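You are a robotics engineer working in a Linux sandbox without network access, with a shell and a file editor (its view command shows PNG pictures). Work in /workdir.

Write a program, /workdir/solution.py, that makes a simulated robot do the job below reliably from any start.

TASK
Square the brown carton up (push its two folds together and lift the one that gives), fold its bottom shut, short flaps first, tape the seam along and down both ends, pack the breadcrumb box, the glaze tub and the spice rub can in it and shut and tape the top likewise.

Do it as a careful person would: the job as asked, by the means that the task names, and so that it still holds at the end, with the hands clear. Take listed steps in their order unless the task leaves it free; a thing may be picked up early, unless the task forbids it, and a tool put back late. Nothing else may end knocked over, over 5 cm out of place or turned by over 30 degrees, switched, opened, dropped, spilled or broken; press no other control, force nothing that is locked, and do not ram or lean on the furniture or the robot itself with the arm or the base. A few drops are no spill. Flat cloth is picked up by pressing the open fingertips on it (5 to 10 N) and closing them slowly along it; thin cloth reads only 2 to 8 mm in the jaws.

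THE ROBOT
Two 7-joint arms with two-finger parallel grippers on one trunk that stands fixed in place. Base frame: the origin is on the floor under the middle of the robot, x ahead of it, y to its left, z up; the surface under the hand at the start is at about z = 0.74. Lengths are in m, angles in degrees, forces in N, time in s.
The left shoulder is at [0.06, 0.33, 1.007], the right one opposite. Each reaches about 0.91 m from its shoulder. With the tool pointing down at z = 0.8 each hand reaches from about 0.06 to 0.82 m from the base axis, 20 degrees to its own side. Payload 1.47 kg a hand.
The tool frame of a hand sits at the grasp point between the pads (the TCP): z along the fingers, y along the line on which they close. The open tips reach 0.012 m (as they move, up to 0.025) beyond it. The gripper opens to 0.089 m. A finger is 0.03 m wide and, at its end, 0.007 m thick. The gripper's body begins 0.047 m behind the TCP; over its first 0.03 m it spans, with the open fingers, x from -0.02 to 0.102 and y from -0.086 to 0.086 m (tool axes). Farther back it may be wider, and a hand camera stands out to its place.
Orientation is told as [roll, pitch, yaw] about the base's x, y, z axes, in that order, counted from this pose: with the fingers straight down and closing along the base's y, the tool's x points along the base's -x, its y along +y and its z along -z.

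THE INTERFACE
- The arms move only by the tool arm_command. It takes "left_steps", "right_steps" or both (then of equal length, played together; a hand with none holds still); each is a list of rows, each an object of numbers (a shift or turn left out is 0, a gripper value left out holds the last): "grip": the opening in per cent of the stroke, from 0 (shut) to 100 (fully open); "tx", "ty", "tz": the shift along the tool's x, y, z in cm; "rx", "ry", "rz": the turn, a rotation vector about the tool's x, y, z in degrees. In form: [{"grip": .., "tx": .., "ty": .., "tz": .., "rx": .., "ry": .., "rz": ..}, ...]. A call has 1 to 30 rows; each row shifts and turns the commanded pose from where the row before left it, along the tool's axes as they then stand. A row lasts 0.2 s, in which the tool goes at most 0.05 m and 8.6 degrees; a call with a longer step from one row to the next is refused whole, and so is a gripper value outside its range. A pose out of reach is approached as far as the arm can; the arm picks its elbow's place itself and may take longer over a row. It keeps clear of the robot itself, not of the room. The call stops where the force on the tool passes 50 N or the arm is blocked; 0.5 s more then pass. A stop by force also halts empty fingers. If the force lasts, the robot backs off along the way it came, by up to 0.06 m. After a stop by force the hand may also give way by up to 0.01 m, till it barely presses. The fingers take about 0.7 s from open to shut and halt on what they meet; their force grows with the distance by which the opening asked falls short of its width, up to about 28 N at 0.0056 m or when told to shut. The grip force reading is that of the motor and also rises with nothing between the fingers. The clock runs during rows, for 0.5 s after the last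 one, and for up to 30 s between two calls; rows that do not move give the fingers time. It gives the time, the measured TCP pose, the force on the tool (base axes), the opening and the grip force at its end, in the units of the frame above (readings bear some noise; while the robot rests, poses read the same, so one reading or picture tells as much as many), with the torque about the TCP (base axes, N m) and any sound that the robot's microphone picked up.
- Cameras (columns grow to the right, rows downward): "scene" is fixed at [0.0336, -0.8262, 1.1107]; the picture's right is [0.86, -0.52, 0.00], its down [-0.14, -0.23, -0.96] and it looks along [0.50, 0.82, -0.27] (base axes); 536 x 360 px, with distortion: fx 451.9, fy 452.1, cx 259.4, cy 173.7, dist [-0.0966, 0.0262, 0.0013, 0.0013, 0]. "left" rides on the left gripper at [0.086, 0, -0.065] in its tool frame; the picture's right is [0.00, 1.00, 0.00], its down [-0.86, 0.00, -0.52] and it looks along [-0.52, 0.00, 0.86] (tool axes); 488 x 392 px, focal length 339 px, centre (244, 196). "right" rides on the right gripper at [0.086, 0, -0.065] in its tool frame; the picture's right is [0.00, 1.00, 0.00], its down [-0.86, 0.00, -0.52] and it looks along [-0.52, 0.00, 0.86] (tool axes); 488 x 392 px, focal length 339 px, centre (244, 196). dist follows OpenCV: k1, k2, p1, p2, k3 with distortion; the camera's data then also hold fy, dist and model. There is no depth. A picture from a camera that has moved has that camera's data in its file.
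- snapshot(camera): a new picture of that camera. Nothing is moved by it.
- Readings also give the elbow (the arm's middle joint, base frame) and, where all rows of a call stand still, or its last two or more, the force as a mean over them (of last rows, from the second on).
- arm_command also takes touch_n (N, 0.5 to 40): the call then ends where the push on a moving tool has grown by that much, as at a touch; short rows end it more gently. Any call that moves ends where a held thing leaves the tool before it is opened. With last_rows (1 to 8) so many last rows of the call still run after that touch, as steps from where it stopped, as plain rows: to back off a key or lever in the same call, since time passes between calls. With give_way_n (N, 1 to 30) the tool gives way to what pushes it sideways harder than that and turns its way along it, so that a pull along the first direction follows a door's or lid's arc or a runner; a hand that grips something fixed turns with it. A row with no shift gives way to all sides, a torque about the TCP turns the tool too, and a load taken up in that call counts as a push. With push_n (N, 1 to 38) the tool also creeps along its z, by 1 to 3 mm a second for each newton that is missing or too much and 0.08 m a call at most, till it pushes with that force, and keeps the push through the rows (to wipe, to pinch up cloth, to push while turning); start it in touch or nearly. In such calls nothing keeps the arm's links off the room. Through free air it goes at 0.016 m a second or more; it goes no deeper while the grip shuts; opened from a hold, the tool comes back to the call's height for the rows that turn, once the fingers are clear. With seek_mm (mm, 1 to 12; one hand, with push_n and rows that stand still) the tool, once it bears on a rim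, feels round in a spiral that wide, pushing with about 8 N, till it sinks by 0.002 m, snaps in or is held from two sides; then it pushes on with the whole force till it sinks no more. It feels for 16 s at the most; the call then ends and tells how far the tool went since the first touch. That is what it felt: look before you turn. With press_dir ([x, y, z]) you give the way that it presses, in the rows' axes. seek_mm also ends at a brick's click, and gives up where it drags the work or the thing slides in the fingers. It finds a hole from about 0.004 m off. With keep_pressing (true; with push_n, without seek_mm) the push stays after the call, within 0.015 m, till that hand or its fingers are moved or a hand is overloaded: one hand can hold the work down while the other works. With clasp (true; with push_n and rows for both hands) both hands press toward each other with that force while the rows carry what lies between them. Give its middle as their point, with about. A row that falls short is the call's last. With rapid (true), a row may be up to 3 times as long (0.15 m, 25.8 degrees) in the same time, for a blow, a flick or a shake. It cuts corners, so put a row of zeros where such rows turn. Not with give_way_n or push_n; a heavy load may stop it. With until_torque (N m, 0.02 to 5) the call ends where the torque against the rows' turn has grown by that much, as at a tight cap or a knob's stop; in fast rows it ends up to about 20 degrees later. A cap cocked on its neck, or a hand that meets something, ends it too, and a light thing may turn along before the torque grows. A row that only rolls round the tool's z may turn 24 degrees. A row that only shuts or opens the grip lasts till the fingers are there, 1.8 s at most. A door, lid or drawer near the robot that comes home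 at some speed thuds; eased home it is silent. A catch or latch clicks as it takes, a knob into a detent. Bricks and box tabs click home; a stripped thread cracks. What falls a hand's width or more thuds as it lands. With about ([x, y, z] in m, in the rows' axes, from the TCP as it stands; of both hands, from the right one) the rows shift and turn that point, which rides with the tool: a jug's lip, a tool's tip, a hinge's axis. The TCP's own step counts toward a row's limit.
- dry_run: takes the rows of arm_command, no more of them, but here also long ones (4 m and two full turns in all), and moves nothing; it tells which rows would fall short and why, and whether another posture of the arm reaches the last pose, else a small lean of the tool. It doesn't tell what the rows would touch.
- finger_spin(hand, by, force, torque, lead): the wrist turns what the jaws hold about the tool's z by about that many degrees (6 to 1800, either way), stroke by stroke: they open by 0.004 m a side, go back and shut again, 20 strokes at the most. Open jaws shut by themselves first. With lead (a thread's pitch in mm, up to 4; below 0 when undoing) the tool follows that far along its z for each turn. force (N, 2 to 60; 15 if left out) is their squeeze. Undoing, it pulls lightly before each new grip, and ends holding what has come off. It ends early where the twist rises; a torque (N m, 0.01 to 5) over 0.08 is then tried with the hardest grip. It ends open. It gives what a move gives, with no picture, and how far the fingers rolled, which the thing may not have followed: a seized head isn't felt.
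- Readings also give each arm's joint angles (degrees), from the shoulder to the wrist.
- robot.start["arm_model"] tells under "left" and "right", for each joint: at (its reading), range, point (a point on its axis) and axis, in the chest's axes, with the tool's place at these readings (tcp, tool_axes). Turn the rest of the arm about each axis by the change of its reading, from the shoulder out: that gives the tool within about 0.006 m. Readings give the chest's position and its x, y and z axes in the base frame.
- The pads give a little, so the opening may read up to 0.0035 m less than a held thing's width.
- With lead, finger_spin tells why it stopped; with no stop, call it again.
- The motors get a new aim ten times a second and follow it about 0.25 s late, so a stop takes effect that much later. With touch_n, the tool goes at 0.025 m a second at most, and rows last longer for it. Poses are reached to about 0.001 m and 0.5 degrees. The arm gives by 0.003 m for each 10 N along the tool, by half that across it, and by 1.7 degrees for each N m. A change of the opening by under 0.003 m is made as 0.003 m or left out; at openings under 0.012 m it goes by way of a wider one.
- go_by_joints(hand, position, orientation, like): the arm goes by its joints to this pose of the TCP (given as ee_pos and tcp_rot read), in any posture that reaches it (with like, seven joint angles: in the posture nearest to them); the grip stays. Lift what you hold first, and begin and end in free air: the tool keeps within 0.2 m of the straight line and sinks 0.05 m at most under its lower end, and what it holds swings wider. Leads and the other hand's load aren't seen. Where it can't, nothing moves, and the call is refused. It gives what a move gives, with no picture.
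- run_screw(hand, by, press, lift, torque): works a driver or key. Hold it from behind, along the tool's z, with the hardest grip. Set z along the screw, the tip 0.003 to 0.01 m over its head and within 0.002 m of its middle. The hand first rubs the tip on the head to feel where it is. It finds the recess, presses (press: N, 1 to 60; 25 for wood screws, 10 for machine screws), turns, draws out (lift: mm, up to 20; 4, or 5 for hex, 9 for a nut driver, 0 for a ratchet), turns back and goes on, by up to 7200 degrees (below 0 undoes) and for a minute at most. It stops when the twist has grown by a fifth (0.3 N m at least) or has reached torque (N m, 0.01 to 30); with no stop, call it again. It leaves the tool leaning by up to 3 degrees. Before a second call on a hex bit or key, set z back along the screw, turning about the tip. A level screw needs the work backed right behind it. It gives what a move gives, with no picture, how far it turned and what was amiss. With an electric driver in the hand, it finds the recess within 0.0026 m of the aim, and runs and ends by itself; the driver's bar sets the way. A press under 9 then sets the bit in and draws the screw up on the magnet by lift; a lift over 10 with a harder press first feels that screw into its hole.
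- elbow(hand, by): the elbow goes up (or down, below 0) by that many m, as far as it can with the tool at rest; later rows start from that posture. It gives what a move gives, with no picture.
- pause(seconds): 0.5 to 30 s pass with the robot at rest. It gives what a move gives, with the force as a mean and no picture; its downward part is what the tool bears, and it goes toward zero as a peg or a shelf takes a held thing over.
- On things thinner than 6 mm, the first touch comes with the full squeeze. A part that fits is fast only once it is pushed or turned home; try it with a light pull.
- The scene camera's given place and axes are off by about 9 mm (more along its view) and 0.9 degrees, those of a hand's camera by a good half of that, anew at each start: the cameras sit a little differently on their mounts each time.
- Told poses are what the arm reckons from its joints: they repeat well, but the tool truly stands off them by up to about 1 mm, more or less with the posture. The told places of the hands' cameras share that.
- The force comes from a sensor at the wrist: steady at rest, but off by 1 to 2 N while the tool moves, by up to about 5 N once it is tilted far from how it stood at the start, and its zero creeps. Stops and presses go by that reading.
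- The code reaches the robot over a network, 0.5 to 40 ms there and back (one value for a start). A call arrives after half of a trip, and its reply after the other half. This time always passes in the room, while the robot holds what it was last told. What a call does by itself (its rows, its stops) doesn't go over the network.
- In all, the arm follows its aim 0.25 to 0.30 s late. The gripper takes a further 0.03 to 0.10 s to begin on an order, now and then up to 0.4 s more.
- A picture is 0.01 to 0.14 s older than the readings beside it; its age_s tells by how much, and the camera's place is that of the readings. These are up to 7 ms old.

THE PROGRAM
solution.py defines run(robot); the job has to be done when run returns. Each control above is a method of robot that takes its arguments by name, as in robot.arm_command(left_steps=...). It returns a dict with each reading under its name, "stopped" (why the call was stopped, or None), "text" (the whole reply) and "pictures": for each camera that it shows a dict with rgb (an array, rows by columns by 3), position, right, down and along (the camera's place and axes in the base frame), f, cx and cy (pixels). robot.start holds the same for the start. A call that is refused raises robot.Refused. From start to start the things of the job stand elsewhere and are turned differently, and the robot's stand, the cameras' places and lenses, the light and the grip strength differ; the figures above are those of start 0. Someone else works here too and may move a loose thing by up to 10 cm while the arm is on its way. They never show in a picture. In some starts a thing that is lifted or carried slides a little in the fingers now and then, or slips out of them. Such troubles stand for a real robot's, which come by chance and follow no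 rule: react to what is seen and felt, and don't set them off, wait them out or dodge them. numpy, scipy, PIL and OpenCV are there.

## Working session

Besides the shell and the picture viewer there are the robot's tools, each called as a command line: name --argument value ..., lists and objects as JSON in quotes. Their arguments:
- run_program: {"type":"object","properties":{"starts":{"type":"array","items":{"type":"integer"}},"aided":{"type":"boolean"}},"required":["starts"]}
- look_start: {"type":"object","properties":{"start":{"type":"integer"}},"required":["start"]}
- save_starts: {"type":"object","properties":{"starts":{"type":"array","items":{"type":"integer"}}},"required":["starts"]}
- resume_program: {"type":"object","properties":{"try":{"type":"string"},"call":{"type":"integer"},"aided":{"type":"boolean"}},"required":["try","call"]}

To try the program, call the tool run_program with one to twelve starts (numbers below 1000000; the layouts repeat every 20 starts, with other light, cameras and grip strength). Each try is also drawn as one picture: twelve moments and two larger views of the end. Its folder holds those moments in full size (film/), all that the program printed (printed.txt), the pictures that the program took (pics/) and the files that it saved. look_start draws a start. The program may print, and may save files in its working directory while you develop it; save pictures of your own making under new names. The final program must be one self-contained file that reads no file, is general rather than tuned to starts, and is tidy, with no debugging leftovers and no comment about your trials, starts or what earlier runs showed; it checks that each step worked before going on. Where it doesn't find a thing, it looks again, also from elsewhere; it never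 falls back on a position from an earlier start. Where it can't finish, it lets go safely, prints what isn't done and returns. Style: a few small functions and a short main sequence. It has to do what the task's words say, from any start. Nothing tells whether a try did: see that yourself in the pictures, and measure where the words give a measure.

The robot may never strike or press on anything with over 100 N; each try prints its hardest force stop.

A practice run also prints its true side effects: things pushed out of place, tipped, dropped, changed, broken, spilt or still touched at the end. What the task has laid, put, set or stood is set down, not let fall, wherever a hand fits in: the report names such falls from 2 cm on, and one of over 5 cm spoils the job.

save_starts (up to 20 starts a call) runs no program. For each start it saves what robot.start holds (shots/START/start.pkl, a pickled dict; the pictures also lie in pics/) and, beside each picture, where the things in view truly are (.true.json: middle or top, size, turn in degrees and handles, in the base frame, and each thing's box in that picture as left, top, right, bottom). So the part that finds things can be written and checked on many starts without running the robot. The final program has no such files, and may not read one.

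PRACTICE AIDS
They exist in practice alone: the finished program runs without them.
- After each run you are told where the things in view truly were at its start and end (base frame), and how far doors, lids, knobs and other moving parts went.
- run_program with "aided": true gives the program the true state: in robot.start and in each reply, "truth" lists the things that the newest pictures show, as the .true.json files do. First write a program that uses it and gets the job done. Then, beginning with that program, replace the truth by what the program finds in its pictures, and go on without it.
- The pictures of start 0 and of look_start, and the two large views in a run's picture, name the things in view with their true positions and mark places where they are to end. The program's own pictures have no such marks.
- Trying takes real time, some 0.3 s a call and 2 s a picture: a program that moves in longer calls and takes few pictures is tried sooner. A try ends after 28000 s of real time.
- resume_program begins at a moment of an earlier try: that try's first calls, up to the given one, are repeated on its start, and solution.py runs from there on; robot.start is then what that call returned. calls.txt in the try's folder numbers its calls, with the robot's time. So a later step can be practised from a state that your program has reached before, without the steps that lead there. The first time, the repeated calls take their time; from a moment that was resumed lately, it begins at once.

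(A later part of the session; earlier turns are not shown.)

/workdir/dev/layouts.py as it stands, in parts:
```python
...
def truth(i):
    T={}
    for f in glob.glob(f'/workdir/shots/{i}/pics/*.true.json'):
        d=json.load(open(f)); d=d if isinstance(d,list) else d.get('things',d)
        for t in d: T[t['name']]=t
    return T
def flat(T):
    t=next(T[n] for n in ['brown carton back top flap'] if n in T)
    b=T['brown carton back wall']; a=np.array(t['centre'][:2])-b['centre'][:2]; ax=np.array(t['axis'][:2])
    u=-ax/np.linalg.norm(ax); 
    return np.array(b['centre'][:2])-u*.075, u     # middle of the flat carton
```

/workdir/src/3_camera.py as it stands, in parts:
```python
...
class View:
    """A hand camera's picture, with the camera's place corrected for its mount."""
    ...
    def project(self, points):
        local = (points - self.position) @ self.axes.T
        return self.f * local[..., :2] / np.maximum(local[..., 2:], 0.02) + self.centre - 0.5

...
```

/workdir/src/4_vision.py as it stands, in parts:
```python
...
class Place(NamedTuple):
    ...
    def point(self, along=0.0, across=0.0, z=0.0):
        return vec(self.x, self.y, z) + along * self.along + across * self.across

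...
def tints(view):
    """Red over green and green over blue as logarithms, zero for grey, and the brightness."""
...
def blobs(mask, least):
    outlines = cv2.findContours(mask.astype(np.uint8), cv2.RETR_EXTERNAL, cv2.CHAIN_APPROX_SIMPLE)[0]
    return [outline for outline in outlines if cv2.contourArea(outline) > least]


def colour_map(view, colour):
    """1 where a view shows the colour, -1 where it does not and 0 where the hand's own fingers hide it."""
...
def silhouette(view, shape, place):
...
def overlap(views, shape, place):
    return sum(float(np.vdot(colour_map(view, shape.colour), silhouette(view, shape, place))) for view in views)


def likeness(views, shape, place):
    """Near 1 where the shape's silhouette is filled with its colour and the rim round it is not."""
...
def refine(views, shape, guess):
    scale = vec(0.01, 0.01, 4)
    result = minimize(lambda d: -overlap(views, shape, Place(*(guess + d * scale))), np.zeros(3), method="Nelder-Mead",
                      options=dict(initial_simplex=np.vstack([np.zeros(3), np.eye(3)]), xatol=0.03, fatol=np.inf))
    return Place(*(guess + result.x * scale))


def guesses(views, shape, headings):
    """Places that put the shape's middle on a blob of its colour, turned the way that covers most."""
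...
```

```bash
cd /workdir && cat dev/lib0.py | head -120; cat dev/e7.py dev/e8.py
```

```text
import numpy as np, cv2, json, pickle
from scipy.spatial.transform import Rotation as Rot, Slerp
from PIL import Image
np.set_printoptions(precision=4, suppress=True, linewidth=200)
R0 = np.diag([-1., 1., -1.])
X, Y, Z = np.eye(3)
def V(*a): return np.array(a, float)
def unit(v): return np.asarray(v, float) / np.linalg.norm(v)
def rot(axis, deg): return Rot.from_rotvec(unit(axis) * np.radians(deg)).as_matrix()
def from_rpy(r): return Rot.from_euler('xyz', r, degrees=True).as_matrix() @ R0
def to_rpy(R): return Rot.from_matrix(R @ R0.T).as_euler('xyz', degrees=True)
def frame(z, x):
    z = unit(z); x = unit(x - z * np.dot(x, z))
    return np.column_stack([x, np.cross(z, x), z])
def look_at(eye, target, up):
    """tool pose so that the hand camera sits at eye and looks at target; `up` ~ picture's up"""
    a = unit(target - eye); d = unit(-(up - a * np.dot(up, a))); r = np.cross(d, a)
    C = np.column_stack([r, d, a])
    Ct = np.column_stack([V(0, 1, 0), unit(V(-.8566, 0, -.516)), unit(V(-.516, 0, .8566))])
    R = C @ Ct.T
    return eye - R @ V(.086, 0, -.065), R

class Abort(Exception): pass
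def run(robot):
    try: main(Bot(robot))
    except Abort as e: print('ABORT', e)
class Bot:
    def __init__(s, robot):
        s.r = robot; s.last = robot.start; s.truth = {}; s.n = 0
        s.cmd = {}
        s.take(robot.start); s.sync()
        s.kin = {h: Kin({'arm_model': ARM, 'chest position': [0, 0, 1.007]}, h) for h in ('left', 'right')}
    def take(s, rep):
        if 'left_ee_pos' in rep: s.last = rep
        for t in rep.get('truth', []) or []:
            s.truth[t['name']] = t
        if rep.get('truth'): s.fresh = {t['name']: t for t in rep['truth']}
        return rep
    def pose(s, h): return np.array(s.last[h + '_ee_pos']), from_rpy(s.last[h + '_tcp_rot'])
    def force(s, h): return np.array(s.last[h + '_wrist_force'])
    def sync(s, h=None):
        for k in ([h] if h else ['left', 'right']): s.cmd[k] = s.pose(k)
    def show(s, tag=''):
        o = f"[{tag}] t={s.last['t']:.1f} stop={s.last.get('stopped')}"
        for h in ('left', 'right'):
            o += f"\n   {h[0]} p={V(*s.last[h+'_ee_pos'])} r={s.last[h+'_tcp_rot']} F={s.last[h+'_wrist_force']} T={s.last[h+'_wrist_torque']} w={s.last[h+'_grip_width']} gf={s.last[h+'_grip_force']} q={s.last[h+'_joint angles']}"
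        print(o)
    def snap(s, cam, name=None):
        rep = s.r.snapshot(camera=cam); s.take(rep)
        p = rep['pictures'][cam]
        if name: Image.fromarray(p['rgb']).save(name + '.png'); pickle.dump(p, open(name + '.pkl', 'wb'))
        return p
    def rows(s, h, poses):
        p, R = s.cmd[h]; out = []
        for q, Q, g in poses:
            d = R.T @ (q - p) * 100; w = Rot.from_matrix(R.T @ Q).as_rotvec(degrees=True)
            row = dict(tx=d[0], ty=d[1], tz=d[2], rx=w[0], ry=w[1], rz=w[2])
            if g is not None: row['grip'] = g
            out.append({k: float(v) for k, v in row.items()}); p, R = q, Q
        return out
    def play(s, left=None, right=None, **kw):
        """left/right: lists of (p,R,grip), one for a row"""
        n = max(len(left or []), len(right or []))
        paths = {h: list(P) + [P[-1]] * (n - len(P)) for h, P in (('left', left), ('right', right)) if P}
        for i in range(0, n, 30):
            args = {h + '_steps': s.rows(h, P[i:i + 30]) for h, P in paths.items()}
            rep = s.take(s.r.arm_command(**args, **kw))
            for h, P in paths.items(): s.cmd[h] = P[i:i + 30][-1][:2]
            notes = [l for l in rep['text'].split('\n') if not l.startswith(('t:', 'left_', 'right_', 'chest', 'stops so', 'left joints allow', 'right joints allow', 'stopped'))]
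            if notes: print('   NOTE', notes)
            if rep['stopped']:
                s.sync()
                if 'held thing left' in rep['stopped'] and kw.get('touch_n') is None:
                    print('   (let go)'); return s.play(**{h: s.via(h, [P[-1]]) for h, P in paths.items()})
                if 'as much as was asked' not in rep['stopped']:
                    s.show('STOP'); s.snap('scene', 'stop'); raise Abort(rep['stopped'])
                break
            for h in paths:
                p, R = s.pose(h)
                if np.linalg.norm(p - s.cmd[h][0]) > .012 or Rot.from_matrix(R.T @ s.cmd[h][1]).magnitude() > .1:
                    print('SHORT', h, p - s.cmd[h][0]); s.sync(h)
        return rep
    def line(s, a, b, g=None, step=.04, turn=8., n=None):
        (p, R), (q, Q) = a, b
        w = Rot.from_matrix(R.T @ Q).as_rotvec()
        n = n or max(1, int(np.ceil(max(np.linalg.norm(q - p) / step, np.degrees(np.linalg.norm(w)) / turn))))
        return [(p + (q - p) * k / n, R @ Rot.from_rotvec(w * k / n).as_matrix(), g) for k in range(1, n + 1)]
    def via(s, h, pts, g=None, step=.04, turn=8.):
        cur = s.cmd[h]; out = []
        for w in pts:
            nxt = (cur[0] if w[0] is None else np.asarray(w[0], float), cur[1] if w[1] is None else w[1])
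            out += s.line(cur, nxt, w[2] if len(w) > 2 else g, step, turn); cur = nxt
        return out
    def go(s, h, p=None, R=None, g=None, step=.04, turn=8., **kw):
        return s.play(**{h: s.via(h, [(p, R)], g, step, turn)}, **kw)
    def grip(s, h, g):
        return s.play(**{h: [(*s.cmd[h], g)]})
    def joints(s, h, p, R, like=None):
        kw = {} if like is None else dict(like=[float(v) for v in like])
        rep = s.take(s.r.go_by_joints(hand=h, position=[float(v) for v in p], orientation=[float(v) for v in to_rpy(R)], **kw))
        s.sync(h)
        if rep['stopped']: print('STOPPED', rep['stopped'])
        return rep
    def carton(s):
        T = dict(sorted(s.fresh.items())); o = ''
        for n, t in T.items():
            if n.startswith('brown carton ') and 'now' in t and (abs(t['now']) > 1.5): o += f" {''.join(w[0] for w in n.split()[2:])}={t['now']}"
        c = T.get('brown carton', {})
        return o + f" | {c.get('centre')} yaw {c.get('yaw')} tilt {c.get('tilt')}"
    def brief(s, tag=''):
        print(f"[{tag}] t={s.last['t']:.1f} FL={s.last['left_wrist_force']} FR={s.last['right_wrist_force']}" + s.carton())
    def posture(s, h, p, R, bias):
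        k = Kin(s.start0, h) if hasattr(s, 'start0') else s.kin[h]
        q, e = k.ik(p, R, V(*bias), bias=V(*bias))
        print('posture', h, q.round(), round(e, 4), 'elbow', k.fk(q)[2][3])
        return s.joints(h, p, R, like=q)
    def ready(s, h, pts):
        """go by joints to the first of these poses, in the posture that suits the rest best"""
        poses = [pts[0]]
        for w in pts[1:]: poses += s.line(poses[-1][:2], w[:2], step=.05, turn=15)
def main(b):
    C = b.truth['brown carton']; c = V(*C['centre']); c[2] = .74
    u = rot(Z, C['yaw']) @ X; a = np.cross(Z, u)   # u toward the right fold, a toward the top flaps
    R = frame(-Z, -a)
    R2 = frame(-Z, a)
    PL, PR = V(0, .007, .017), V(0, .007, .017)
    def hands(lf, th, roll, tilt):
        Q = rot(a, -roll); t = np.radians(th)
        rf = lf + Q @ (u * (.21 + .15 * np.cos(t)) + Z * .15 * np.sin(t))
        RL = rot(a, -tilt) @ R2
        return (lf - RL @ PL, RL, None), (rf - R @ PR, R, None)
    lf = c - u * .106 + Z * .009
    L, Rr = hands(lf, 0, 0, 0)
    b.ready('left', [(L[0] - u * .015 + Z * .12, R2), (L[0], R2), hands(lf + u * .1 + Z * .03, 90, 0, 55)[0]])
    b.ready('right', [(Rr[0] + u * .02 + Z * .12, R), (Rr[0], R), hands(lf + u * .1, 120, 0, 50)[1]])
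    b.play(left=b.via('left', [(L[0] - u * .01 + Z * .05, R2), (L[0] - u * .01, R2)], 0, step=.015), right=b.via('right', [(Rr[0] + u * .015 + Z * .05, R), (Rr[0] + u * .015, R)], 0, step=.015))
    b.play(left=b.via('left', [L[:2]], step=.004), right=b.via('right', [Rr[:2]], step=.004))
    b.take(b.r.pause(seconds=.5)); b.snap('scene'); b.brief('pinch')
    def state(th):
        k = np.clip((th - 25) / 50, 0, 1)
        roll = np.clip((th - 90) * .7, 0, 40)
        return hands(lf + u * .10 * np.clip((th - 15) / 60, 0, 1) + Z * (.02 * k + .21 * np.sin(np.radians(roll))), th, -roll, 55 * k)
    def sweep(t0, t1):
        S = [state(t) for t in np.linspace(t0, t1, int(abs(t1 - t0) / 3) + 2)[1:]]
        b.play(left=[s[0] for s in S] + [S[-1][0]] * 3, right=[s[1] for s in S] + [S[-1][1]] * 3)
        b.snap('scene', f's{t1}'); b.brief(t1)
    ts = [0, 45, 90, 105, 120, 135, 120, 105, 90, 80, 70, 60]
    for t0, t1 in zip(ts, ts[1:]):
        sweep(t0, t1)
        if t1 == 135:
            for i in range(2): b.take(b.r.pause(seconds=8)); b.brief('wait')
def clasp_pose(c, n, d, half, lean=46, gap=0):
    """hand on the wall whose inward normal is n, pointing along d in the wall's plane"""
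    l = np.radians(lean); R = frame(d * np.cos(l) + n * np.sin(l), -n)
    return c - n * (half + gap) - R @ V(-.015, 0, .019), R
def main(b):
    b.snap('scene'); C = b.truth['brown carton']; c = V(*C['centre']); c[2] = .74 + .078
    u = rot(Z, C['yaw']) @ X; a = np.cross(Z, u)
    b.play(left=b.via('left', [(b.cmd['left'][0] - u * .02, None), (b.cmd['left'][0] - u * .04 + Z * .2, None)]), right=b.via('right', [(b.cmd['right'][0] + u * .02 + Z * .15, None)]))
    b.rise()
    def both(c, ang, gap=0, g=None):
        d = rot(-u, ang - 40) @ -Z
        return [(*clasp_pose(c + rot(-u, ang) @ Z * .015, n, d, .109, gap=gap), g) for n in (u, -u)]
    c1 = V(.42, -.14, .74 + .127)
    def mid(k):
        t = np.radians(90 * k); p = c + (c1 - c) * k
        p[2] = .74 + .078 * np.cos(t) + .127 * np.sin(t) + .012
        return p
    path = [both(c + Z * .006, 0)] + [both(mid(k), 90 * k) for k in np.linspace(0, 1, 22)] + [both(c1 + Z * .006, 90), both(c1 + Z * .002, 90), both(c1, 90)]
    pre = both(c, 0, .025)
    for i, h in enumerate(('left', 'right')):
        b.ready(h, [high(pre[i]), both(c, 0)[i]] + [p[i] for p in path[::5]])
    b.both(both(c, 0, .025, 55))
    for gap in (.008, .004, .002, 0, -.002):
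        b.both(both(c, 0, gap), step=.005); b.rest(gap)
        if np.dot(b.force('right') - b.force('left'), u) > 3: break
    b.snap('scene', 'c0'); b.brief('clasp')
    b.cmd = {h: both(c, 0)[i][:2] for i, h in enumerate(('left', 'right'))}
    rep = b.play(left=[p[0] for p in path], right=[p[1] for p in path], clasp=True, push_n=5)
    print(rep['text'])
    b.snap('scene', 'c1'); b.brief('turned'); b.sync()
    b.both(both(c1, 90, .02), step=.005)
    b.snap('scene', 'c2'); b.brief('free')
    b.both(both(c1 + Z * .15, 90, .06))
    b.snap('scene', 'c3'); b.brief('clear')
```

```bash
cd /workdir && cat dev/e9.py dev/e10.py dev/e11.py dev/e17.py dev/fit_test.py dev/layouts.py
```

```text
def fold_pose(H, n, phi, r=.052, lean=20, g=0):
    l, p = np.radians([lean, phi]); R = frame(-Z * np.cos(l) + n * np.sin(l), -n)
    m, e = -n * np.cos(p) + Z * np.sin(p), Z * np.cos(p) + n * np.sin(p)
    return H + r * e + m * (.002 + .015 * abs(R[:, 0] @ m)) - R[:, 2] * .0244, R, g
def main(b):
    b.snap('scene'); C = b.truth['brown carton']; c = V(*b.truth['brown carton inside']['top']); c[2] = .913
    u = rot(Z, C['yaw']) @ X; a = np.cross(Z, u)
    b.rise()
    def both(phi): return [fold_pose(c - n * .107, n, phi) for n in (u, -u)]
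    for i, h in enumerate(('left', 'right')):
        b.ready(h, [high(both(-20)[i]), both(-20)[i], both(135)[i]])
    b.both(both(-20)); b.rest('start', pic='')
    def sweep(t0, t1):
        S = [both(t) for t in np.linspace(t0, t1, int(abs(t1 - t0) / 6) + 2)[1:]]
        b.play(left=[s[0] for s in S] + [S[-1][0]] * 3, right=[s[1] for s in S] + [S[-1][1]] * 3)
        b.snap('scene', f's{t1}'); b.brief(t1)
    ts = [-20, 20, 45, 90, 45, 20, 110, 60, 135, 80]
    for t0, t1 in zip(ts, ts[1:]): sweep(t0, t1)
    b.rise(); b.rest('end', 5, pic='end')
def main(b):
    b.snap('scene'); C = b.truth['brown carton']; c = V(*b.truth['brown carton inside']['top']); c[2] = .917
    u = rot(Z, C['yaw']) @ X; a = np.cross(Z, u)
    b.go('left', V(.35, .2, 1.1))
    def hold(c, u): return c + np.cross(Z, u) * .0765 + Z * .07, frame(-Z, -u)
    c1, u1 = V(.42, -.12, .917), rot(Z, 200) @ X
    P = [hold(c + (c1 - c) * k + Z * .012, rot(Z, (-160 - C['yaw']) * k) @ u) for k in np.linspace(0, 1, 14)]
    b.ready('right', [high(P[0])] + P[::4])
    b.go('right', *hold(c, u), g=35, step=.02); b.grip('right', 0); b.rest('gripped', pic='')
    b.play(right=[(*p, None) for p in P]); b.rest('lifted', pic='')
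    b.go('right', *hold(c1, u1), step=.004); b.grip('right', 35); b.rise(); b.rest('yawed', pic='yawed')
    c = V(*b.truth['brown carton inside']['top']); c[2] = .917; u = rot(Z, b.truth['brown carton']['yaw']) @ X; a = np.cross(Z, u)
    def both(phi): return [fold_pose(c - n * .0765, n, phi, lean=25) for n in (a, -a)]
    for i, h in enumerate(('left', 'right')):
        b.ready(h, [high(both(-20)[i]), both(-20)[i], both(90)[i]])
    b.both(both(-20)); b.rest('start', pic='')
    def sweep(t0, t1):
        S = [both(t) for t in np.linspace(t0, t1, int(abs(t1 - t0) / 6) + 2)[1:]]
        b.play(left=[s[0] for s in S] + [S[-1][0]] * 3, right=[s[1] for s in S] + [S[-1][1]] * 3)
        b.snap('scene', f's{t1}'); b.brief(t1)
    ts = [-20, 10, 20, 45, 70, 88, 80, 60, 30]
    for t0, t1 in zip(ts, ts[1:]): sweep(t0, t1)
    b.rise(); b.rest('end', 2, pic='end')
def where(b, z=.917):
    b.snap('scene'); c = V(*b.truth['brown carton inside']['top']); c[2] = z
    u = rot(Z, b.truth['brown carton']['yaw']) @ X
    return c, u, np.cross(Z, u)
def main(b):
    c, u, a = where(b)      # a points to the right
    hold = lambda d: (c - a * .03 + Z * (.012 - d), frame(-Z, -a))
    def A(phi): return fold_pose(c + a * .0765, -a, phi, r=np.interp(phi, [0, 45], [.068, .052]), lean=40)
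    def B(phi): return fold_pose(c - a * .0765, a, phi, r=np.interp(phi, [0, 45], [.068, .052]), lean=30)
    b.ready('right', [high(A(-20)), A(-20), A(90)])
    b.ready('left', [high(hold(0)), hold(.03), high(B(-20)), B(-20), B(90)])
    b.go('left', *hold(-.04), g=100); b.go('right', *A(-15)); b.rest('start', pic='')
    b.go('left', *hold(.003), step=.01); b.rest('flat', pic='')
    b.go('left', *hold(.03), step=.01); b.rest('deep', pic='deep')
    def sweep(h, f, t0, t1):
        S = [f(t) for t in np.linspace(t0, t1, int(abs(t1 - t0) / 5) + 2)[1:]]
        b.play(**{h: S + [S[-1]] * 3}); b.snap('scene', f'{h}{t1}'); b.brief(t1)
    ts = [-15, 5, 15, 30, 50, 70]
    for t0, t1 in zip(ts, ts[1:]): sweep('right', A, t0, t1)
    b.rise(['left']); b.rest('left away', pic='')
    sweep('right', A, 70, 86); b.go('right', b.cmd['right'][0] - Z * .015, touch_n=5, step=.004); b.rest('A down', pic='')
    b.go('left', *high(B(-15)), g=0); b.go('left', *B(-15))
    ts = [-15, 15, 45, 70, 86]
    for t0, t1 in zip(ts, ts[1:]): sweep('left', B, t0, t1)
    b.go('left', b.cmd['left'][0] - Z * .015, touch_n=5, step=.004); b.rest('B down', pic='Bdown'); b.show()
    b.rise(); b.rest('end', 2, pic='end')
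def main(b):
    c, s, a = where(b, .9188)
    b.go('left', b.cmd['left'][0] - Z * .009, step=.002)
    T = Taper(b, c, s)
    x, z = -.121, -.055
    for i in range(14):
        T.go((x, z, 105)); T.rep('press')
        if (b.force('right') - T.F0) @ s < -7: break
        x += .0015
    for z in (-.04, -.02, -.008):
        T.go((x, z, 105)); T.rep('up')
    T.go((x - .003, .0, 103), (-.113, .008, 100), (-.104, .010, 100), step=.003); T.rep('edge', 'edge')
    T.go((-.03, .0095, 90)); T.rep('top', 'h3')
    RL = frame(-Z * np.cos(.7) + a * np.sin(.7), -a)
    hp = c - a * .052 - s * .02 - RL @ V(.015, 0, .0244)
    b.go('left', b.cmd['left'][0] + Z * .05 + s * .02); b.go('left', b.cmd['left'][0] - a * .15 + Z * .05, g=0)
    b.ready('left', [(hp + Z * .08 - a * .1, RL), (hp, RL)])
    b.go('left', hp + Z * .015); b.go('left', hp - Z * .007, step=.003); b.rest('left holds', pic='h')
    T.go((.03, .0095, 75)); T.rep('top')
    T.go((.10, .0095, 48)); T.rep('top', 't')
    T.go((.112, .012, 47), (.124, .008, 46), (.128, -.002, 45), (.128, -.014, 45), step=.003); T.rep('edge', 'edge2')
    x = .125
    for i in range(14):
        T.go((x, -.014, 45)); T.rep('press')
        if (b.force('right') - T.F0) @ s > 7: break
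        x -= .0015
    for z in (-.03, -.045, -.06):
        T.go((x, z, 45)); T.rep('wall', f'w{z}')
    for be in (50, 55, 60, 65):
        T.go((x + max(0, -BL(be)[0] - .012), -.06, be)); T.rep(be)
    T.go((.15, -.06, 60)); T.rep('away')
    T.go((.19, -.03, 60)); T.rep('away', 'away2')
    b.go('right', b.cmd['right'][0] + a * .15 + Z * .03)
    inspect(b, c, s, a)
import pickle,time,sys
for f in ('1_base','2_arms','3_camera','4_vision'): exec(open(f'/workdir/src/{f}.py').read())
from PIL import Image
np.set_printoptions(precision=1,suppress=True,linewidth=200)
CAL=pickle.load(open('/tmp/cal.pkl','rb')); ims=[]
for s in (0,1,5,11,12,15):
    out,poses,T=pickle.load(open(f'/workdir/runs/028_start{s}/survey.pkl','rb'))
    V=[View(h,p,CAL[s][h]) for h,p in out]; draw=[v.rgb.copy() for v in V]
    tp=lambda n:Place(*T[n]['centre'][:2],T[n]['yaw'])
    c=tp('brown carton'); c=Place(*c.point(.075)[:2],c.heading); o=''
    for sh,t,hd in ((FLAT_CARTON,c,range(-165,1,15)),(GUN,tp('red tape gun'),range(-180,180,20)),(BOX,tp('breadcrumb box'),range(0,180,20)),(TUB,tp('glaze tub'),[0]),(CAN,tp('spice rub can'),[0])):
        t0=time.time(); g=guesses(V,sh,hd); q,p=best_fit(V,sh,g)
        err=lambda p:vec((p.point()-t.point())@t.along*1000,(p.point()-t.point())@t.across*1000,(p.heading-t.heading+90)%180-90 if len(hd)>1 else 0)
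        single=[err(refine([v],sh,t)) for v in V if likeness([v],sh,t)>.6]
        print(s,sh.name[:6],len(g),'q %.2f'%q,err(p),'%.1fs'%(time.time()-t0),'single',len(single),np.abs(single).max(0) if single else '')
        for v,d in zip(V,draw): cv2.drawContours(d,blobs(silhouette(v,sh,p),1),-1,(0,0,255),1)
    if s in (1,12): ims.append(np.hstack(draw[2:4]+draw[6:]))
Image.fromarray(np.vstack(ims)).save('/tmp/s.png')
import json,glob,pickle,numpy as np
def truth(i):
    T={}
    for f in glob.glob(f'/workdir/shots/{i}/pics/*.true.json'):
        d=json.load(open(f)); d=d if isinstance(d,list) else d.get('things',d)
        for t in d: T[t['name']]=t
    return T
def flat(T):
    t=next(T[n] for n in ['brown carton back top flap'] if n in T)
    b=T['brown carton back wall']; a=np.array(t['centre'][:2])-b['centre'][:2]; ax=np.array(t['axis'][:2])
    u=-ax/np.linalg.norm(ax); 
    return np.array(b['centre'][:2])-u*.075, u     # middle of the flat carton
```

View /workdir/start0/pics/000_scene.png

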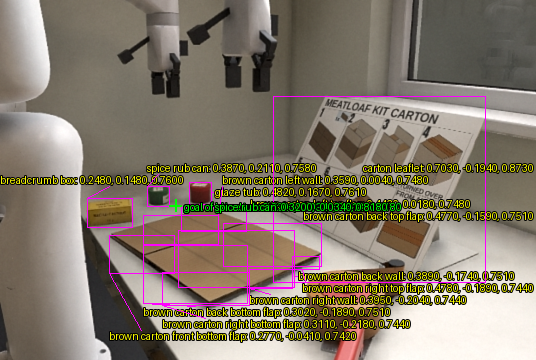

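```bash
cd /workdir && cat > /tmp/lay.py <<'E'
import sys; sys.path.insert(0,'dev')
from layouts import *
for i in range(20):
    T=truth(i); c,u=flat(T)
    o=f"{i:2d} carton {c[0]:.3f} {c[1]:.3f} {np.degrees(np.arctan2(u[1],u[0])):5.0f} |"
    for n in ('breadcrumb box','glaze tub','spice rub can','red tape gun','carton leaflet'):
        t=T.get(n)
        o+=f" {n.split()[-1][:4]} {t['centre'][0]:.3f} {t['centre'][1]:.3f}"+(f" {t['yaw']:4.0f}" if n in('breadcrumb box','red tape gun','carton leaflet') else '')+" |" if t else ' - |'
    print(o)
T=truth(0)
for n,t in T.items(): print({k:v for k,v in t.items() if k!='box'})
E
python3 /tmp/lay.py; sed -n 120,200p dev/lib0.py; cat dev/gun.py | head -60
```

```text
 0 carton 0.376 -0.100   -80 | box 0.248 0.148  167 | tub 0.482 0.167 | can 0.387 0.211 | - | leaf 0.703 -0.194  -90 |
 1 carton 0.479 -0.145   -72 | box 0.473 0.094   10 | tub 0.627 0.359 | can 0.363 0.246 | gun 0.506 -0.402   22 | leaf 0.724 -0.025  -75 |
 2 carton 0.332 -0.161   -79 | box 0.269 0.131 -114 | tub 0.442 0.134 | can 0.429 0.243 | - | leaf 0.693 -0.057  -84 |
 3 carton 0.438 -0.151   -77 | box 0.414 0.238  -94 | tub 0.397 0.092 | can 0.599 0.102 | gun 0.510 -0.461   -8 | leaf 0.799 -0.118  -82 |
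 4 carton 0.414 -0.032   -96 | box 0.520 0.402  174 | tub 0.533 0.195 | can 0.377 0.390 | - | leaf 0.795 -0.094  -91 |
 5 carton 0.430 -0.148   -90 | box 0.388 0.125 -124 | tub 0.491 0.086 | can 0.599 0.223 | gun 0.459 -0.484   10 | leaf 0.734 -0.148  -90 |
 6 carton 0.502 -0.128   -78 | box 0.473 0.236   -7 | tub 0.356 0.104 | can 0.574 0.254 | - | leaf 0.756 -0.155  -89 |
 7 carton 0.368 -0.116   -86 | box 0.489 0.178   96 | tub 0.319 0.246 | can 0.436 0.328 | gun 0.409 -0.434   10 | leaf 0.684 -0.098  -90 |
 8 carton 0.388 -0.100   -68 | box 0.497 0.169  166 | tub 0.511 0.288 | can 0.377 0.236 | - | leaf 0.718 -0.013  -91 |
 9 carton 0.383 -0.179  -103 | box 0.364 0.116 -106 | tub 0.506 0.123 | can 0.343 0.245 | gun 0.524 -0.465   10 | leaf 0.782 -0.107 -106 |
10 carton 0.389 -0.085   -94 | box 0.265 0.249 -168 | tub 0.411 0.372 | can 0.547 0.333 | - | leaf 0.684 -0.048  -90 |
11 carton 0.425 -0.104  -124 | box 0.315 0.184    2 | tub 0.529 0.207 | can 0.636 0.268 | - | - |
12 carton 0.541 -0.145  -109 | box 0.474 0.108 -171 | tub 0.446 0.200 | can 0.668 0.189 | gun 0.559 -0.484   10 | leaf 0.834 -0.148  -90 |
13 carton 0.494 -0.187   -84 | box 0.422 0.082   53 | tub 0.575 0.110 | can 0.486 0.219 | gun 0.579 -0.453   -1 | - |
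14 carton 0.426 -0.093  -121 | box 0.597 0.256 -118 | tub 0.453 0.158 | can 0.285 0.258 | gun 0.403 -0.411   27 | leaf 0.744 -0.082 -102 |
15 carton 0.536 -0.082   -89 | box 0.343 0.095  179 | tub 0.385 0.200 | can 0.562 0.229 | gun 0.449 -0.361    8 | - |
16 carton 0.486 -0.083   -88 | box 0.511 0.209  -34 | tub 0.304 0.211 | can 0.323 0.093 | - | leaf 0.728 -0.110  -85 |
17 carton 0.484 -0.076   -80 | box 0.511 0.353  175 | tub 0.699 0.237 | can 0.577 0.175 | - | - |
18 carton 0.427 -0.144  -105 | box 0.314 0.137  -82 | tub 0.437 0.143 | can 0.356 0.241 | - | - |
19 carton 0.545 -0.008   -82 | box 0.544 0.357 -170 | tub 0.369 0.251 | can 0.487 0.272 | - | leaf 0.781 0.045  -84 |
{'name': 'brown carton', 'centre': [0.364, -0.026, 0.742], 'size': [0.21, 0.101, 0.004], 'yaw': -80.0, 'tilt': 0, 'foot_top_z': [0.74, 0.743]}
{'name': 'breadcrumb box', 'centre': [0.248, 0.148, 0.76], 'size': [0.095, 0.052, 0.04], 'yaw': 167.0, 'tilt': 0, 'foot_top_z': [0.74, 0.78]}
{'name': 'brown carton inside', 'top': [0.32, -0.034, 0.818], 'size': [0.198, 0.138], 'yaw': -80.0}
{'name': 'glaze tub', 'centre': [0.482, 0.167, 0.761], 'size': [0.054, 0.054, 0.043], 'yaw': 135.0, 'tilt': 0, 'foot_top_z': [0.74, 0.783]}
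{'name': 'spice rub can', 'centre': [0.387, 0.211, 0.758], 'size': [0.052, 0.052, 0.036], 'yaw': 71.0, 'tilt': 0, 'foot_top_z': [0.74, 0.776]}
{'name': 'brown carton back top flap', 'centre': [0.477, -0.159, 0.751], 'handles': [[0.506, -0.154, 0.751]], 'moves': 'turns', 'axis': [-0.17, 0.99, 0.0], 'pivot': [0.439, -0.165, 0.751], 'now': 0.0, 'shut_open': [90.0, 0.0]}
{'name': 'brown carton back wall', 'centre': [0.389, -0.174, 0.751], 'moves': 'turns', 'axis': [-0.99, -0.17, 0.0], 'pivot': [0.407, -0.277, 0.749], 'now': 178.0, 'shut_open': [90.0, 0.0]}
{'name': 'brown carton right top flap', 'centre': [0.478, -0.189, 0.744], 'handles': [[0.508, -0.184, 0.744]], 'moves': 'turns', 'axis': [0.17, -0.98, 0.03], 'pivot': [0.441, -0.196, 0.744], 'now': -0.0, 'shut_open': [90.0, 0.0]}
{'name': 'brown carton right wall', 'centre': [0.395, -0.204, 0.744], 'moves': 'turns', 'axis': [-0.99, -0.17, 0.0], 'pivot': [0.382, -0.13, 0.743], 'now': 2.0, 'shut_open': [90.0, 0.0]}
{'name': 'brown carton left top flap', 'centre': [0.443, 0.018, 0.748], 'handles': [[0.472, 0.023, 0.748]], 'moves': 'turns', 'axis': [-0.17, 0.98, -0.03], 'pivot': [0.405, 0.012, 0.748], 'now': 0.0, 'shut_open': [90.0, 0.0]}
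{'name': 'brown carton front top flap', 'centre': [0.452, -0.011, 0.742], 'handles': [[0.481, -0.006, 0.742]], 'moves': 'turns', 'axis': [0.17, -0.99, 0.0], 'pivot': [0.414, -0.018, 0.742], 'now': 0.0, 'shut_open': [90.0, 0.0]}
{'name': 'brown carton back bottom flap', 'centre': [0.302, -0.189, 0.751], 'handles': [[0.278, -0.227, 0.751]], 'moves': 'turns', 'axis': [0.17, -0.99, 0.0], 'pivot': [0.34, -0.182, 0.751], 'now': 0.0, 'shut_open': [90.0, 0.0]}
{'name': 'brown carton left wall', 'centre': [0.359, 0.004, 0.748], 'moves': 'turns', 'axis': [-0.99, -0.17, 0.0], 'pivot': [0.372, -0.07, 0.749], 'now': 2.0, 'shut_open': [90.0, 0.0]}
{'name': 'brown carton right bottom flap', 'centre': [0.311, -0.218, 0.744], 'handles': [[0.277, -0.199, 0.744]], 'moves': 'turns', 'axis': [-0.17, 0.98, -0.03], 'pivot': [0.348, -0.211, 0.744], 'now': -0.0, 'shut_open': [90.0, 0.0]}
{'name': 'carton leaflet', 'centre': [0.703, -0.194, 0.873], 'size': [0.42, 0.193, 0.265], 'yaw': -90.0, 'tilt': 0, 'foot_top_z': [0.74, 1.005]}
{'name': 'brown carton front bottom flap', 'centre': [0.277, -0.041, 0.742], 'handles': [[0.241, -0.013, 0.742]], 'moves': 'turns', 'axis': [-0.17, 0.99, 0.0], 'pivot': [0.314, -0.035, 0.742], 'now': 0.0, 'shut_open': [90.0, 0.0]}
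        for w in pts[1:]: poses += s.line(poses[-1][:2], w[:2], step=.05, turn=15)
        w, q, q1 = best_posture(s.kin[h], h, poses, V(*s.last[h + '_joint angles']))
        print('ready', h, round(w, 2), q.round(), q1.round())
        if w > 8: raise Abort('bad posture')
        return s.joints(h, *pts[0][:2], like=q)
    def rise(s, hs=('left', 'right'), z=1.08):
        P = {h: s.via(h, [(V(*s.cmd[h][0][:2], z), None)]) for h in hs if s.cmd[h][0][2] < z - .005}
        if P: s.play(**P)
    def both(s, P, **kw):
        o = {k: kw.pop(k) for k in ('step', 'turn', 'g') if k in kw}
        return s.play(left=s.via('left', [P[0]], **o), right=s.via('right', [P[1]], **o), **kw)
    def rest(s, tag, t=.5, pic=None):
        s.take(s.r.pause(seconds=t))
        if pic is not None: s.snap('scene', pic or None)
        s.brief(tag)
def high(P, z=1.08, out=0): return V(P[0][0], P[0][1], z) + out, P[1]
ROLLER = V(.177, .034, 0)     # in the tool frame, camera on the nose side
def gun_pose(roller, sdir, beta):
    a = np.radians(beta); R = frame(np.cross(sdir, Z), -sdir * np.cos(a) - Z * np.sin(a))
    return roller - R @ ROLLER, R
def where(b, z=.917):
    b.snap('scene'); c = V(*b.truth['brown carton inside']['top']); c[2] = z
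    u = rot(Z, b.truth['brown carton']['yaw']) @ X
    return c, u, np.cross(Z, u)
class Taper:
    def __init__(s, b, c, d):
        s.b, s.c, s.d = b, c, d; b.take(b.r.pause(seconds=.5)); s.F0 = b.force('right'); s.L0 = b.force('left')
    def at(s):
        p, R = s.b.pose('right'); q = p + R @ ROLLER - s.c
        return q @ s.d, q[2]
    def rep(s, tag, pic=None):
        b = s.b; F = b.force('right') - s.F0; L = b.force('left'); x, z = s.at()
        if pic: b.snap('scene', pic)
        print(f"[{tag}] x={x:.4f} z={z:.4f} Fs={F @ s.d:.1f} Fz={F[2]:.1f} Ls={L @ s.d:.1f} Lz={L[2]:.1f} w={b.last['right_grip_width']}" + (b.carton() if pic else ''))
    def go(s, *W, step=.005, **kw):
        P = s.b.via('right', [gun_pose(s.c + s.d * x + Z * z, s.d, be) for x, z, be in W], step=step, turn=3)
        return s.b.play(right=P + ([] if kw else [P[-1]] * 3), **kw)
```

```bash
cd /workdir && cat dev/e12.py dev/e13.py | head -70; cat > /tmp/b.py <<'E'
import pickle,time,sys
for f in ('1_base','2_arms','3_camera','4_vision'): exec(open(f'/workdir/src/{f}.py').read())
from PIL import Image
CAL=pickle.load(open('/tmp/cal.pkl','rb')); ims=[]
s=11
out,poses,T=pickle.load(open(f'/workdir/runs/028_start{s}/survey.pkl','rb'))
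V=[View(h,p,CAL[s][h]) for h,p in out]
tp=lambda n:Place(*T[n]['centre'][:2],T[n]['yaw'])
t=tp('breadcrumb box'); a=[];b=[]
for v in V:
    c=v.project(t.point(z=.76)).astype(int); print(c, likeness([v],BOX,t))
    if 0<c[0]<488 and 0<c[1]<392:
        d=v.rgb.copy(); cv2.drawContours(d,blobs(silhouette(v,BOX,t),1),-1,(0,0,255),1)
        m=np.dstack([((colour_map(v,'yellow')+1)*127).astype(np.uint8)]*3)
        cr=lambda i:np.pad(i,((80,80),(80,80),(0,0)))[c[1]:c[1]+160,c[0]:c[0]+160]
        a.append(cr(d)); b.append(cr(m))
Image.fromarray(np.vstack([np.hstack(a),np.hstack(b)])).resize((320*len(a),640)).save('/tmp/s.png')
E
python3 /tmp/b.py
```

```text
def main(b):
    c, s, a = where(b, .92)
    G = dict(centre=[.459, -.484, .769], yaw=10); gc = V(*G['centre']); u = rot(Z, G['yaw']) @ X; v = np.cross(Z, u)
    R = frame(-Z, u); g = gc - u * .036 - v * .017
    b.go('left', V(.35, .1, 1.12))
    W = [(-.14,-.055,105),(-.12,0,100),(-.1,.012,90),(-.05,.012,70),(.03,.012,55),(.12,.012,50),(.12,-.055,45),(.12,-.055,70)]
    poses = [gun_pose(c + s * x + Z * z, s, be) for x, z, be in W]
    mid = [gun_pose(c - s * .08 + Z * .05 + a * .2, s, 80), gun_pose(c - s * .15 + Z * .05, s, 100)]
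    b.ready('right', [high((g, R)), (g, R), high((g, R), 1.)] + mid + poses)
    b.go('right', g + Z * .06, g=45); b.go('right', g, step=.01); b.grip('right', 0); b.go('right', g + Z * .1, step=.02); b.rise(['right'], 1.)
    b.go('right', *mid[0]); b.rest('gun up', pic='gunup'); b.show()
    RL = frame(-Z * np.cos(.45) - s * np.sin(.45), s)
    hp = c + s * .075 - RL[:, 2] * .02 + Z * .006
    b.ready('left', [high((hp, RL)), (hp, RL)])
    b.go('left', hp + Z * .06, g=50); b.go('left', hp + Z * .012, step=.01); b.rest('roof', pic='')
    b.go('left', hp - Z * .01, step=.004, touch_n=8); b.rest('held', pic='held'); b.show(); b.snap('left', 'l0')
    b.go('right', *mid[1]); b.go('right', *poses[0], step=.02); b.rest('before wall', pic='wall'); b.snap('left', 'l1')
    print(b.truth.get('red tape gun'))
def main(b):
    c, s, a = where(b, .92)
    b.go('left', b.cmd['left'][0] - Z * .004, step=.002)
    T = Taper(b, c, s)
    T.go((-.11, -.055, 105), step=.003, touch_n=2); T.rep('touch', 'a0'); x, z = T.at()
    for d in (.002, .004, .006):
        T.go((x + d, z, 105)); T.rep('press')
    x += .006
    for z in (-.04, -.02, -.005):
        T.go((x, z, 105)); T.rep('up', f'u{z}')
    T.go((x + .002, .003, 103), (x + .006, .008, 100), (x + .014, .010, 100), step=.003); T.rep('edge', 'edge')
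    for x, be in ((-.09, 95), (-.06, 90), (-.03, 90)):
        T.go((x, .009, be)); T.rep('top', f't{x}')
    b.snap('left', 'l0')
    T.go((-.03, .03, 90)); T.rep('lift', 'lift'); b.snap('left', 'l1')
[202 -26] -0.034187317
[680 -85] 0.0
[470 398] 0.18699253
[218 294] 0.9375957
[-50 174] 0.67931116
[ 9 -3] 0.8199581
[-72 297] 0.0
[284 409] 0.6753715
```

View /tmp/s.png

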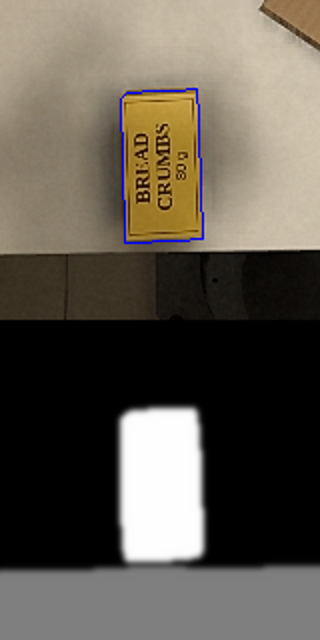

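```bash
cd /workdir && cat >> /tmp/b.py <<'E'
g=guesses(V,BOX,range(0,180,20)); print(g, t)
for x in g:
    p=refine(V,BOX,refine(V,BOX,x)); print(p, likeness(V,BOX,p), [round(overlap([v],BOX,p)) for v in V])
print([round(overlap([v],BOX,t)) for v in V])
ims=[np.vstack([v.rgb,np.dstack([((colour_map(v,'yellow')+1)*127).astype(np.uint8)]*3)]) for v in (V[2],V[4],V[5],V[7])]
Image.fromarray(np.hstack(ims)).resize((1464,588)).save('/tmp/s.png')
E
python3 /tmp/b.py | tail -8
```

```text
[Place(x=np.float64(0.6369078232494704), y=np.float64(0.27250885860328594), heading=20), Place(x=np.float64(0.5802719610659974), y=np.float64(-0.3792678453801483), heading=140), Place(x=np.float64(0.3129802380536699), y=np.float64(0.18523382701802799), heading=0), Place(x=np.float64(0.5622957418391262), y=np.float64(-0.41661755333843875), heading=60), Place(x=np.float64(0.36129857799254494), y=np.float64(0.16698838935127172), heading=160), Place(x=np.float64(0.3342901260127842), y=np.float64(0.16298985393609527), heading=80)] Place(x=0.315, y=0.184, heading=2.0)
Place(x=np.float64(0.6594245651300881), y=np.float64(0.2819010417223243), heading=np.float64(19.377952642482303)) 0.36954084 [-406, 0, -28, -768, 0, 0, 0, -467]
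Place(x=np.float64(0.5636084077974676), y=np.float64(-0.454691501293459), heading=np.float64(164.8491285615636)) 0.087558776 [0, 0, 445, 0, 528, 0, -3215, -64]
Place(x=np.float64(0.28592932200093124), y=np.float64(0.18511245417662922), heading=np.float64(0.475548279858759)) 0.68091446 [-1, 0, 0, 1991, 0, 549, 0, 7]
Place(x=np.float64(0.5704701906417097), y=np.float64(-0.4272816604915023), heading=np.float64(64.67762988683127)) 0.18953246 [0, 1528, 1040, 0, 1053, -1704, -3202, -919]
Place(x=np.float64(0.2861047482084354), y=np.float64(0.18548441159871712), heading=np.float64(179.88825510331327)) 0.6641164 [0, 0, 0, 1992, 0, 552, 0, 7]
Place(x=np.float64(0.30478082096246945), y=np.float64(0.20337008414176655), heading=np.float64(93.19972545865096)) 0.32207578 [0, 0, 0, 466, 0, 501, 0, -4]
[-2531, 0, -5, 2784, 172, 927, 0, 179]
```

View /tmp/s.png

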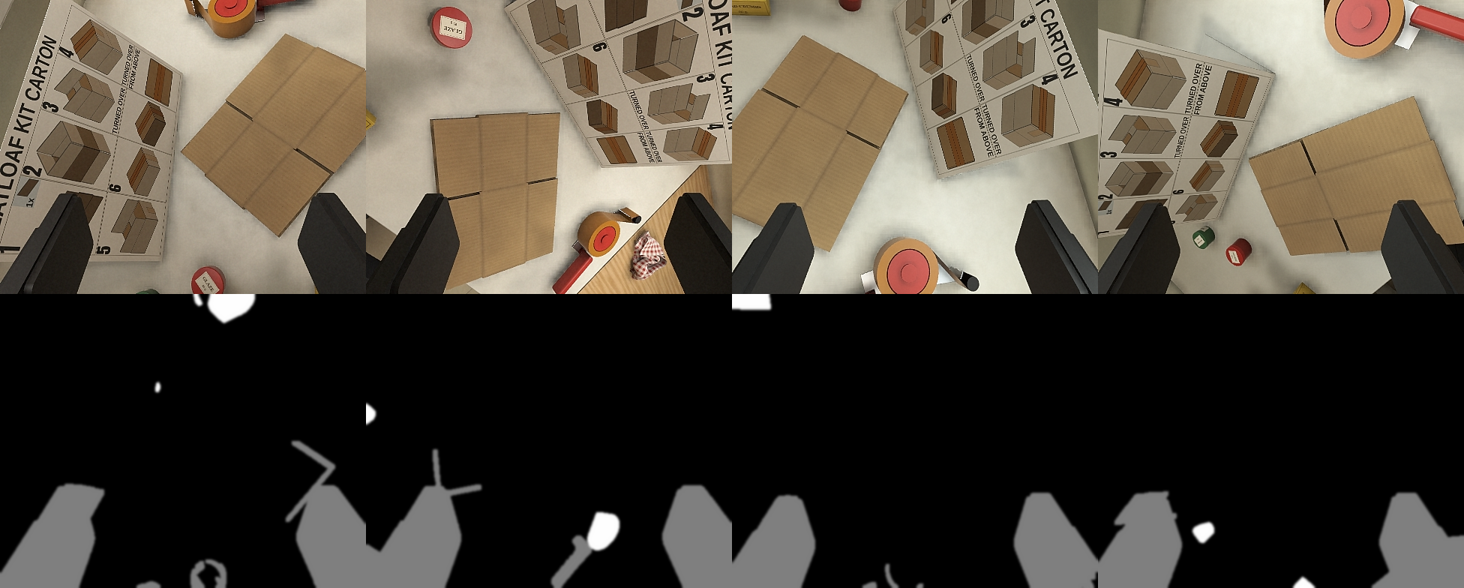

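```bash
cd /workdir && cat >> /tmp/b.py <<'E'
v=V[0]; d=v.rgb.copy(); cv2.drawContours(d,blobs(silhouette(v,BOX,t),1),-1,(0,0,255),1)
Image.fromarray(d).save('/tmp/s.png'); a,b,l=tints(v); m=silhouette(v,BOX,t)>0; print(np.percentile(a[m],[10,50,90]),np.percentile(b[m],[10,50,90]),np.percentile(l[m],[10,50,90]))
E
python3 /tmp/b.py | tail -1
```

```text
[-0.07178593 -0.03924751  0.05099916] [-0.15659237 -0.01276875  0.16053391] [178.44303894 237.67207336 255.62054443]
```

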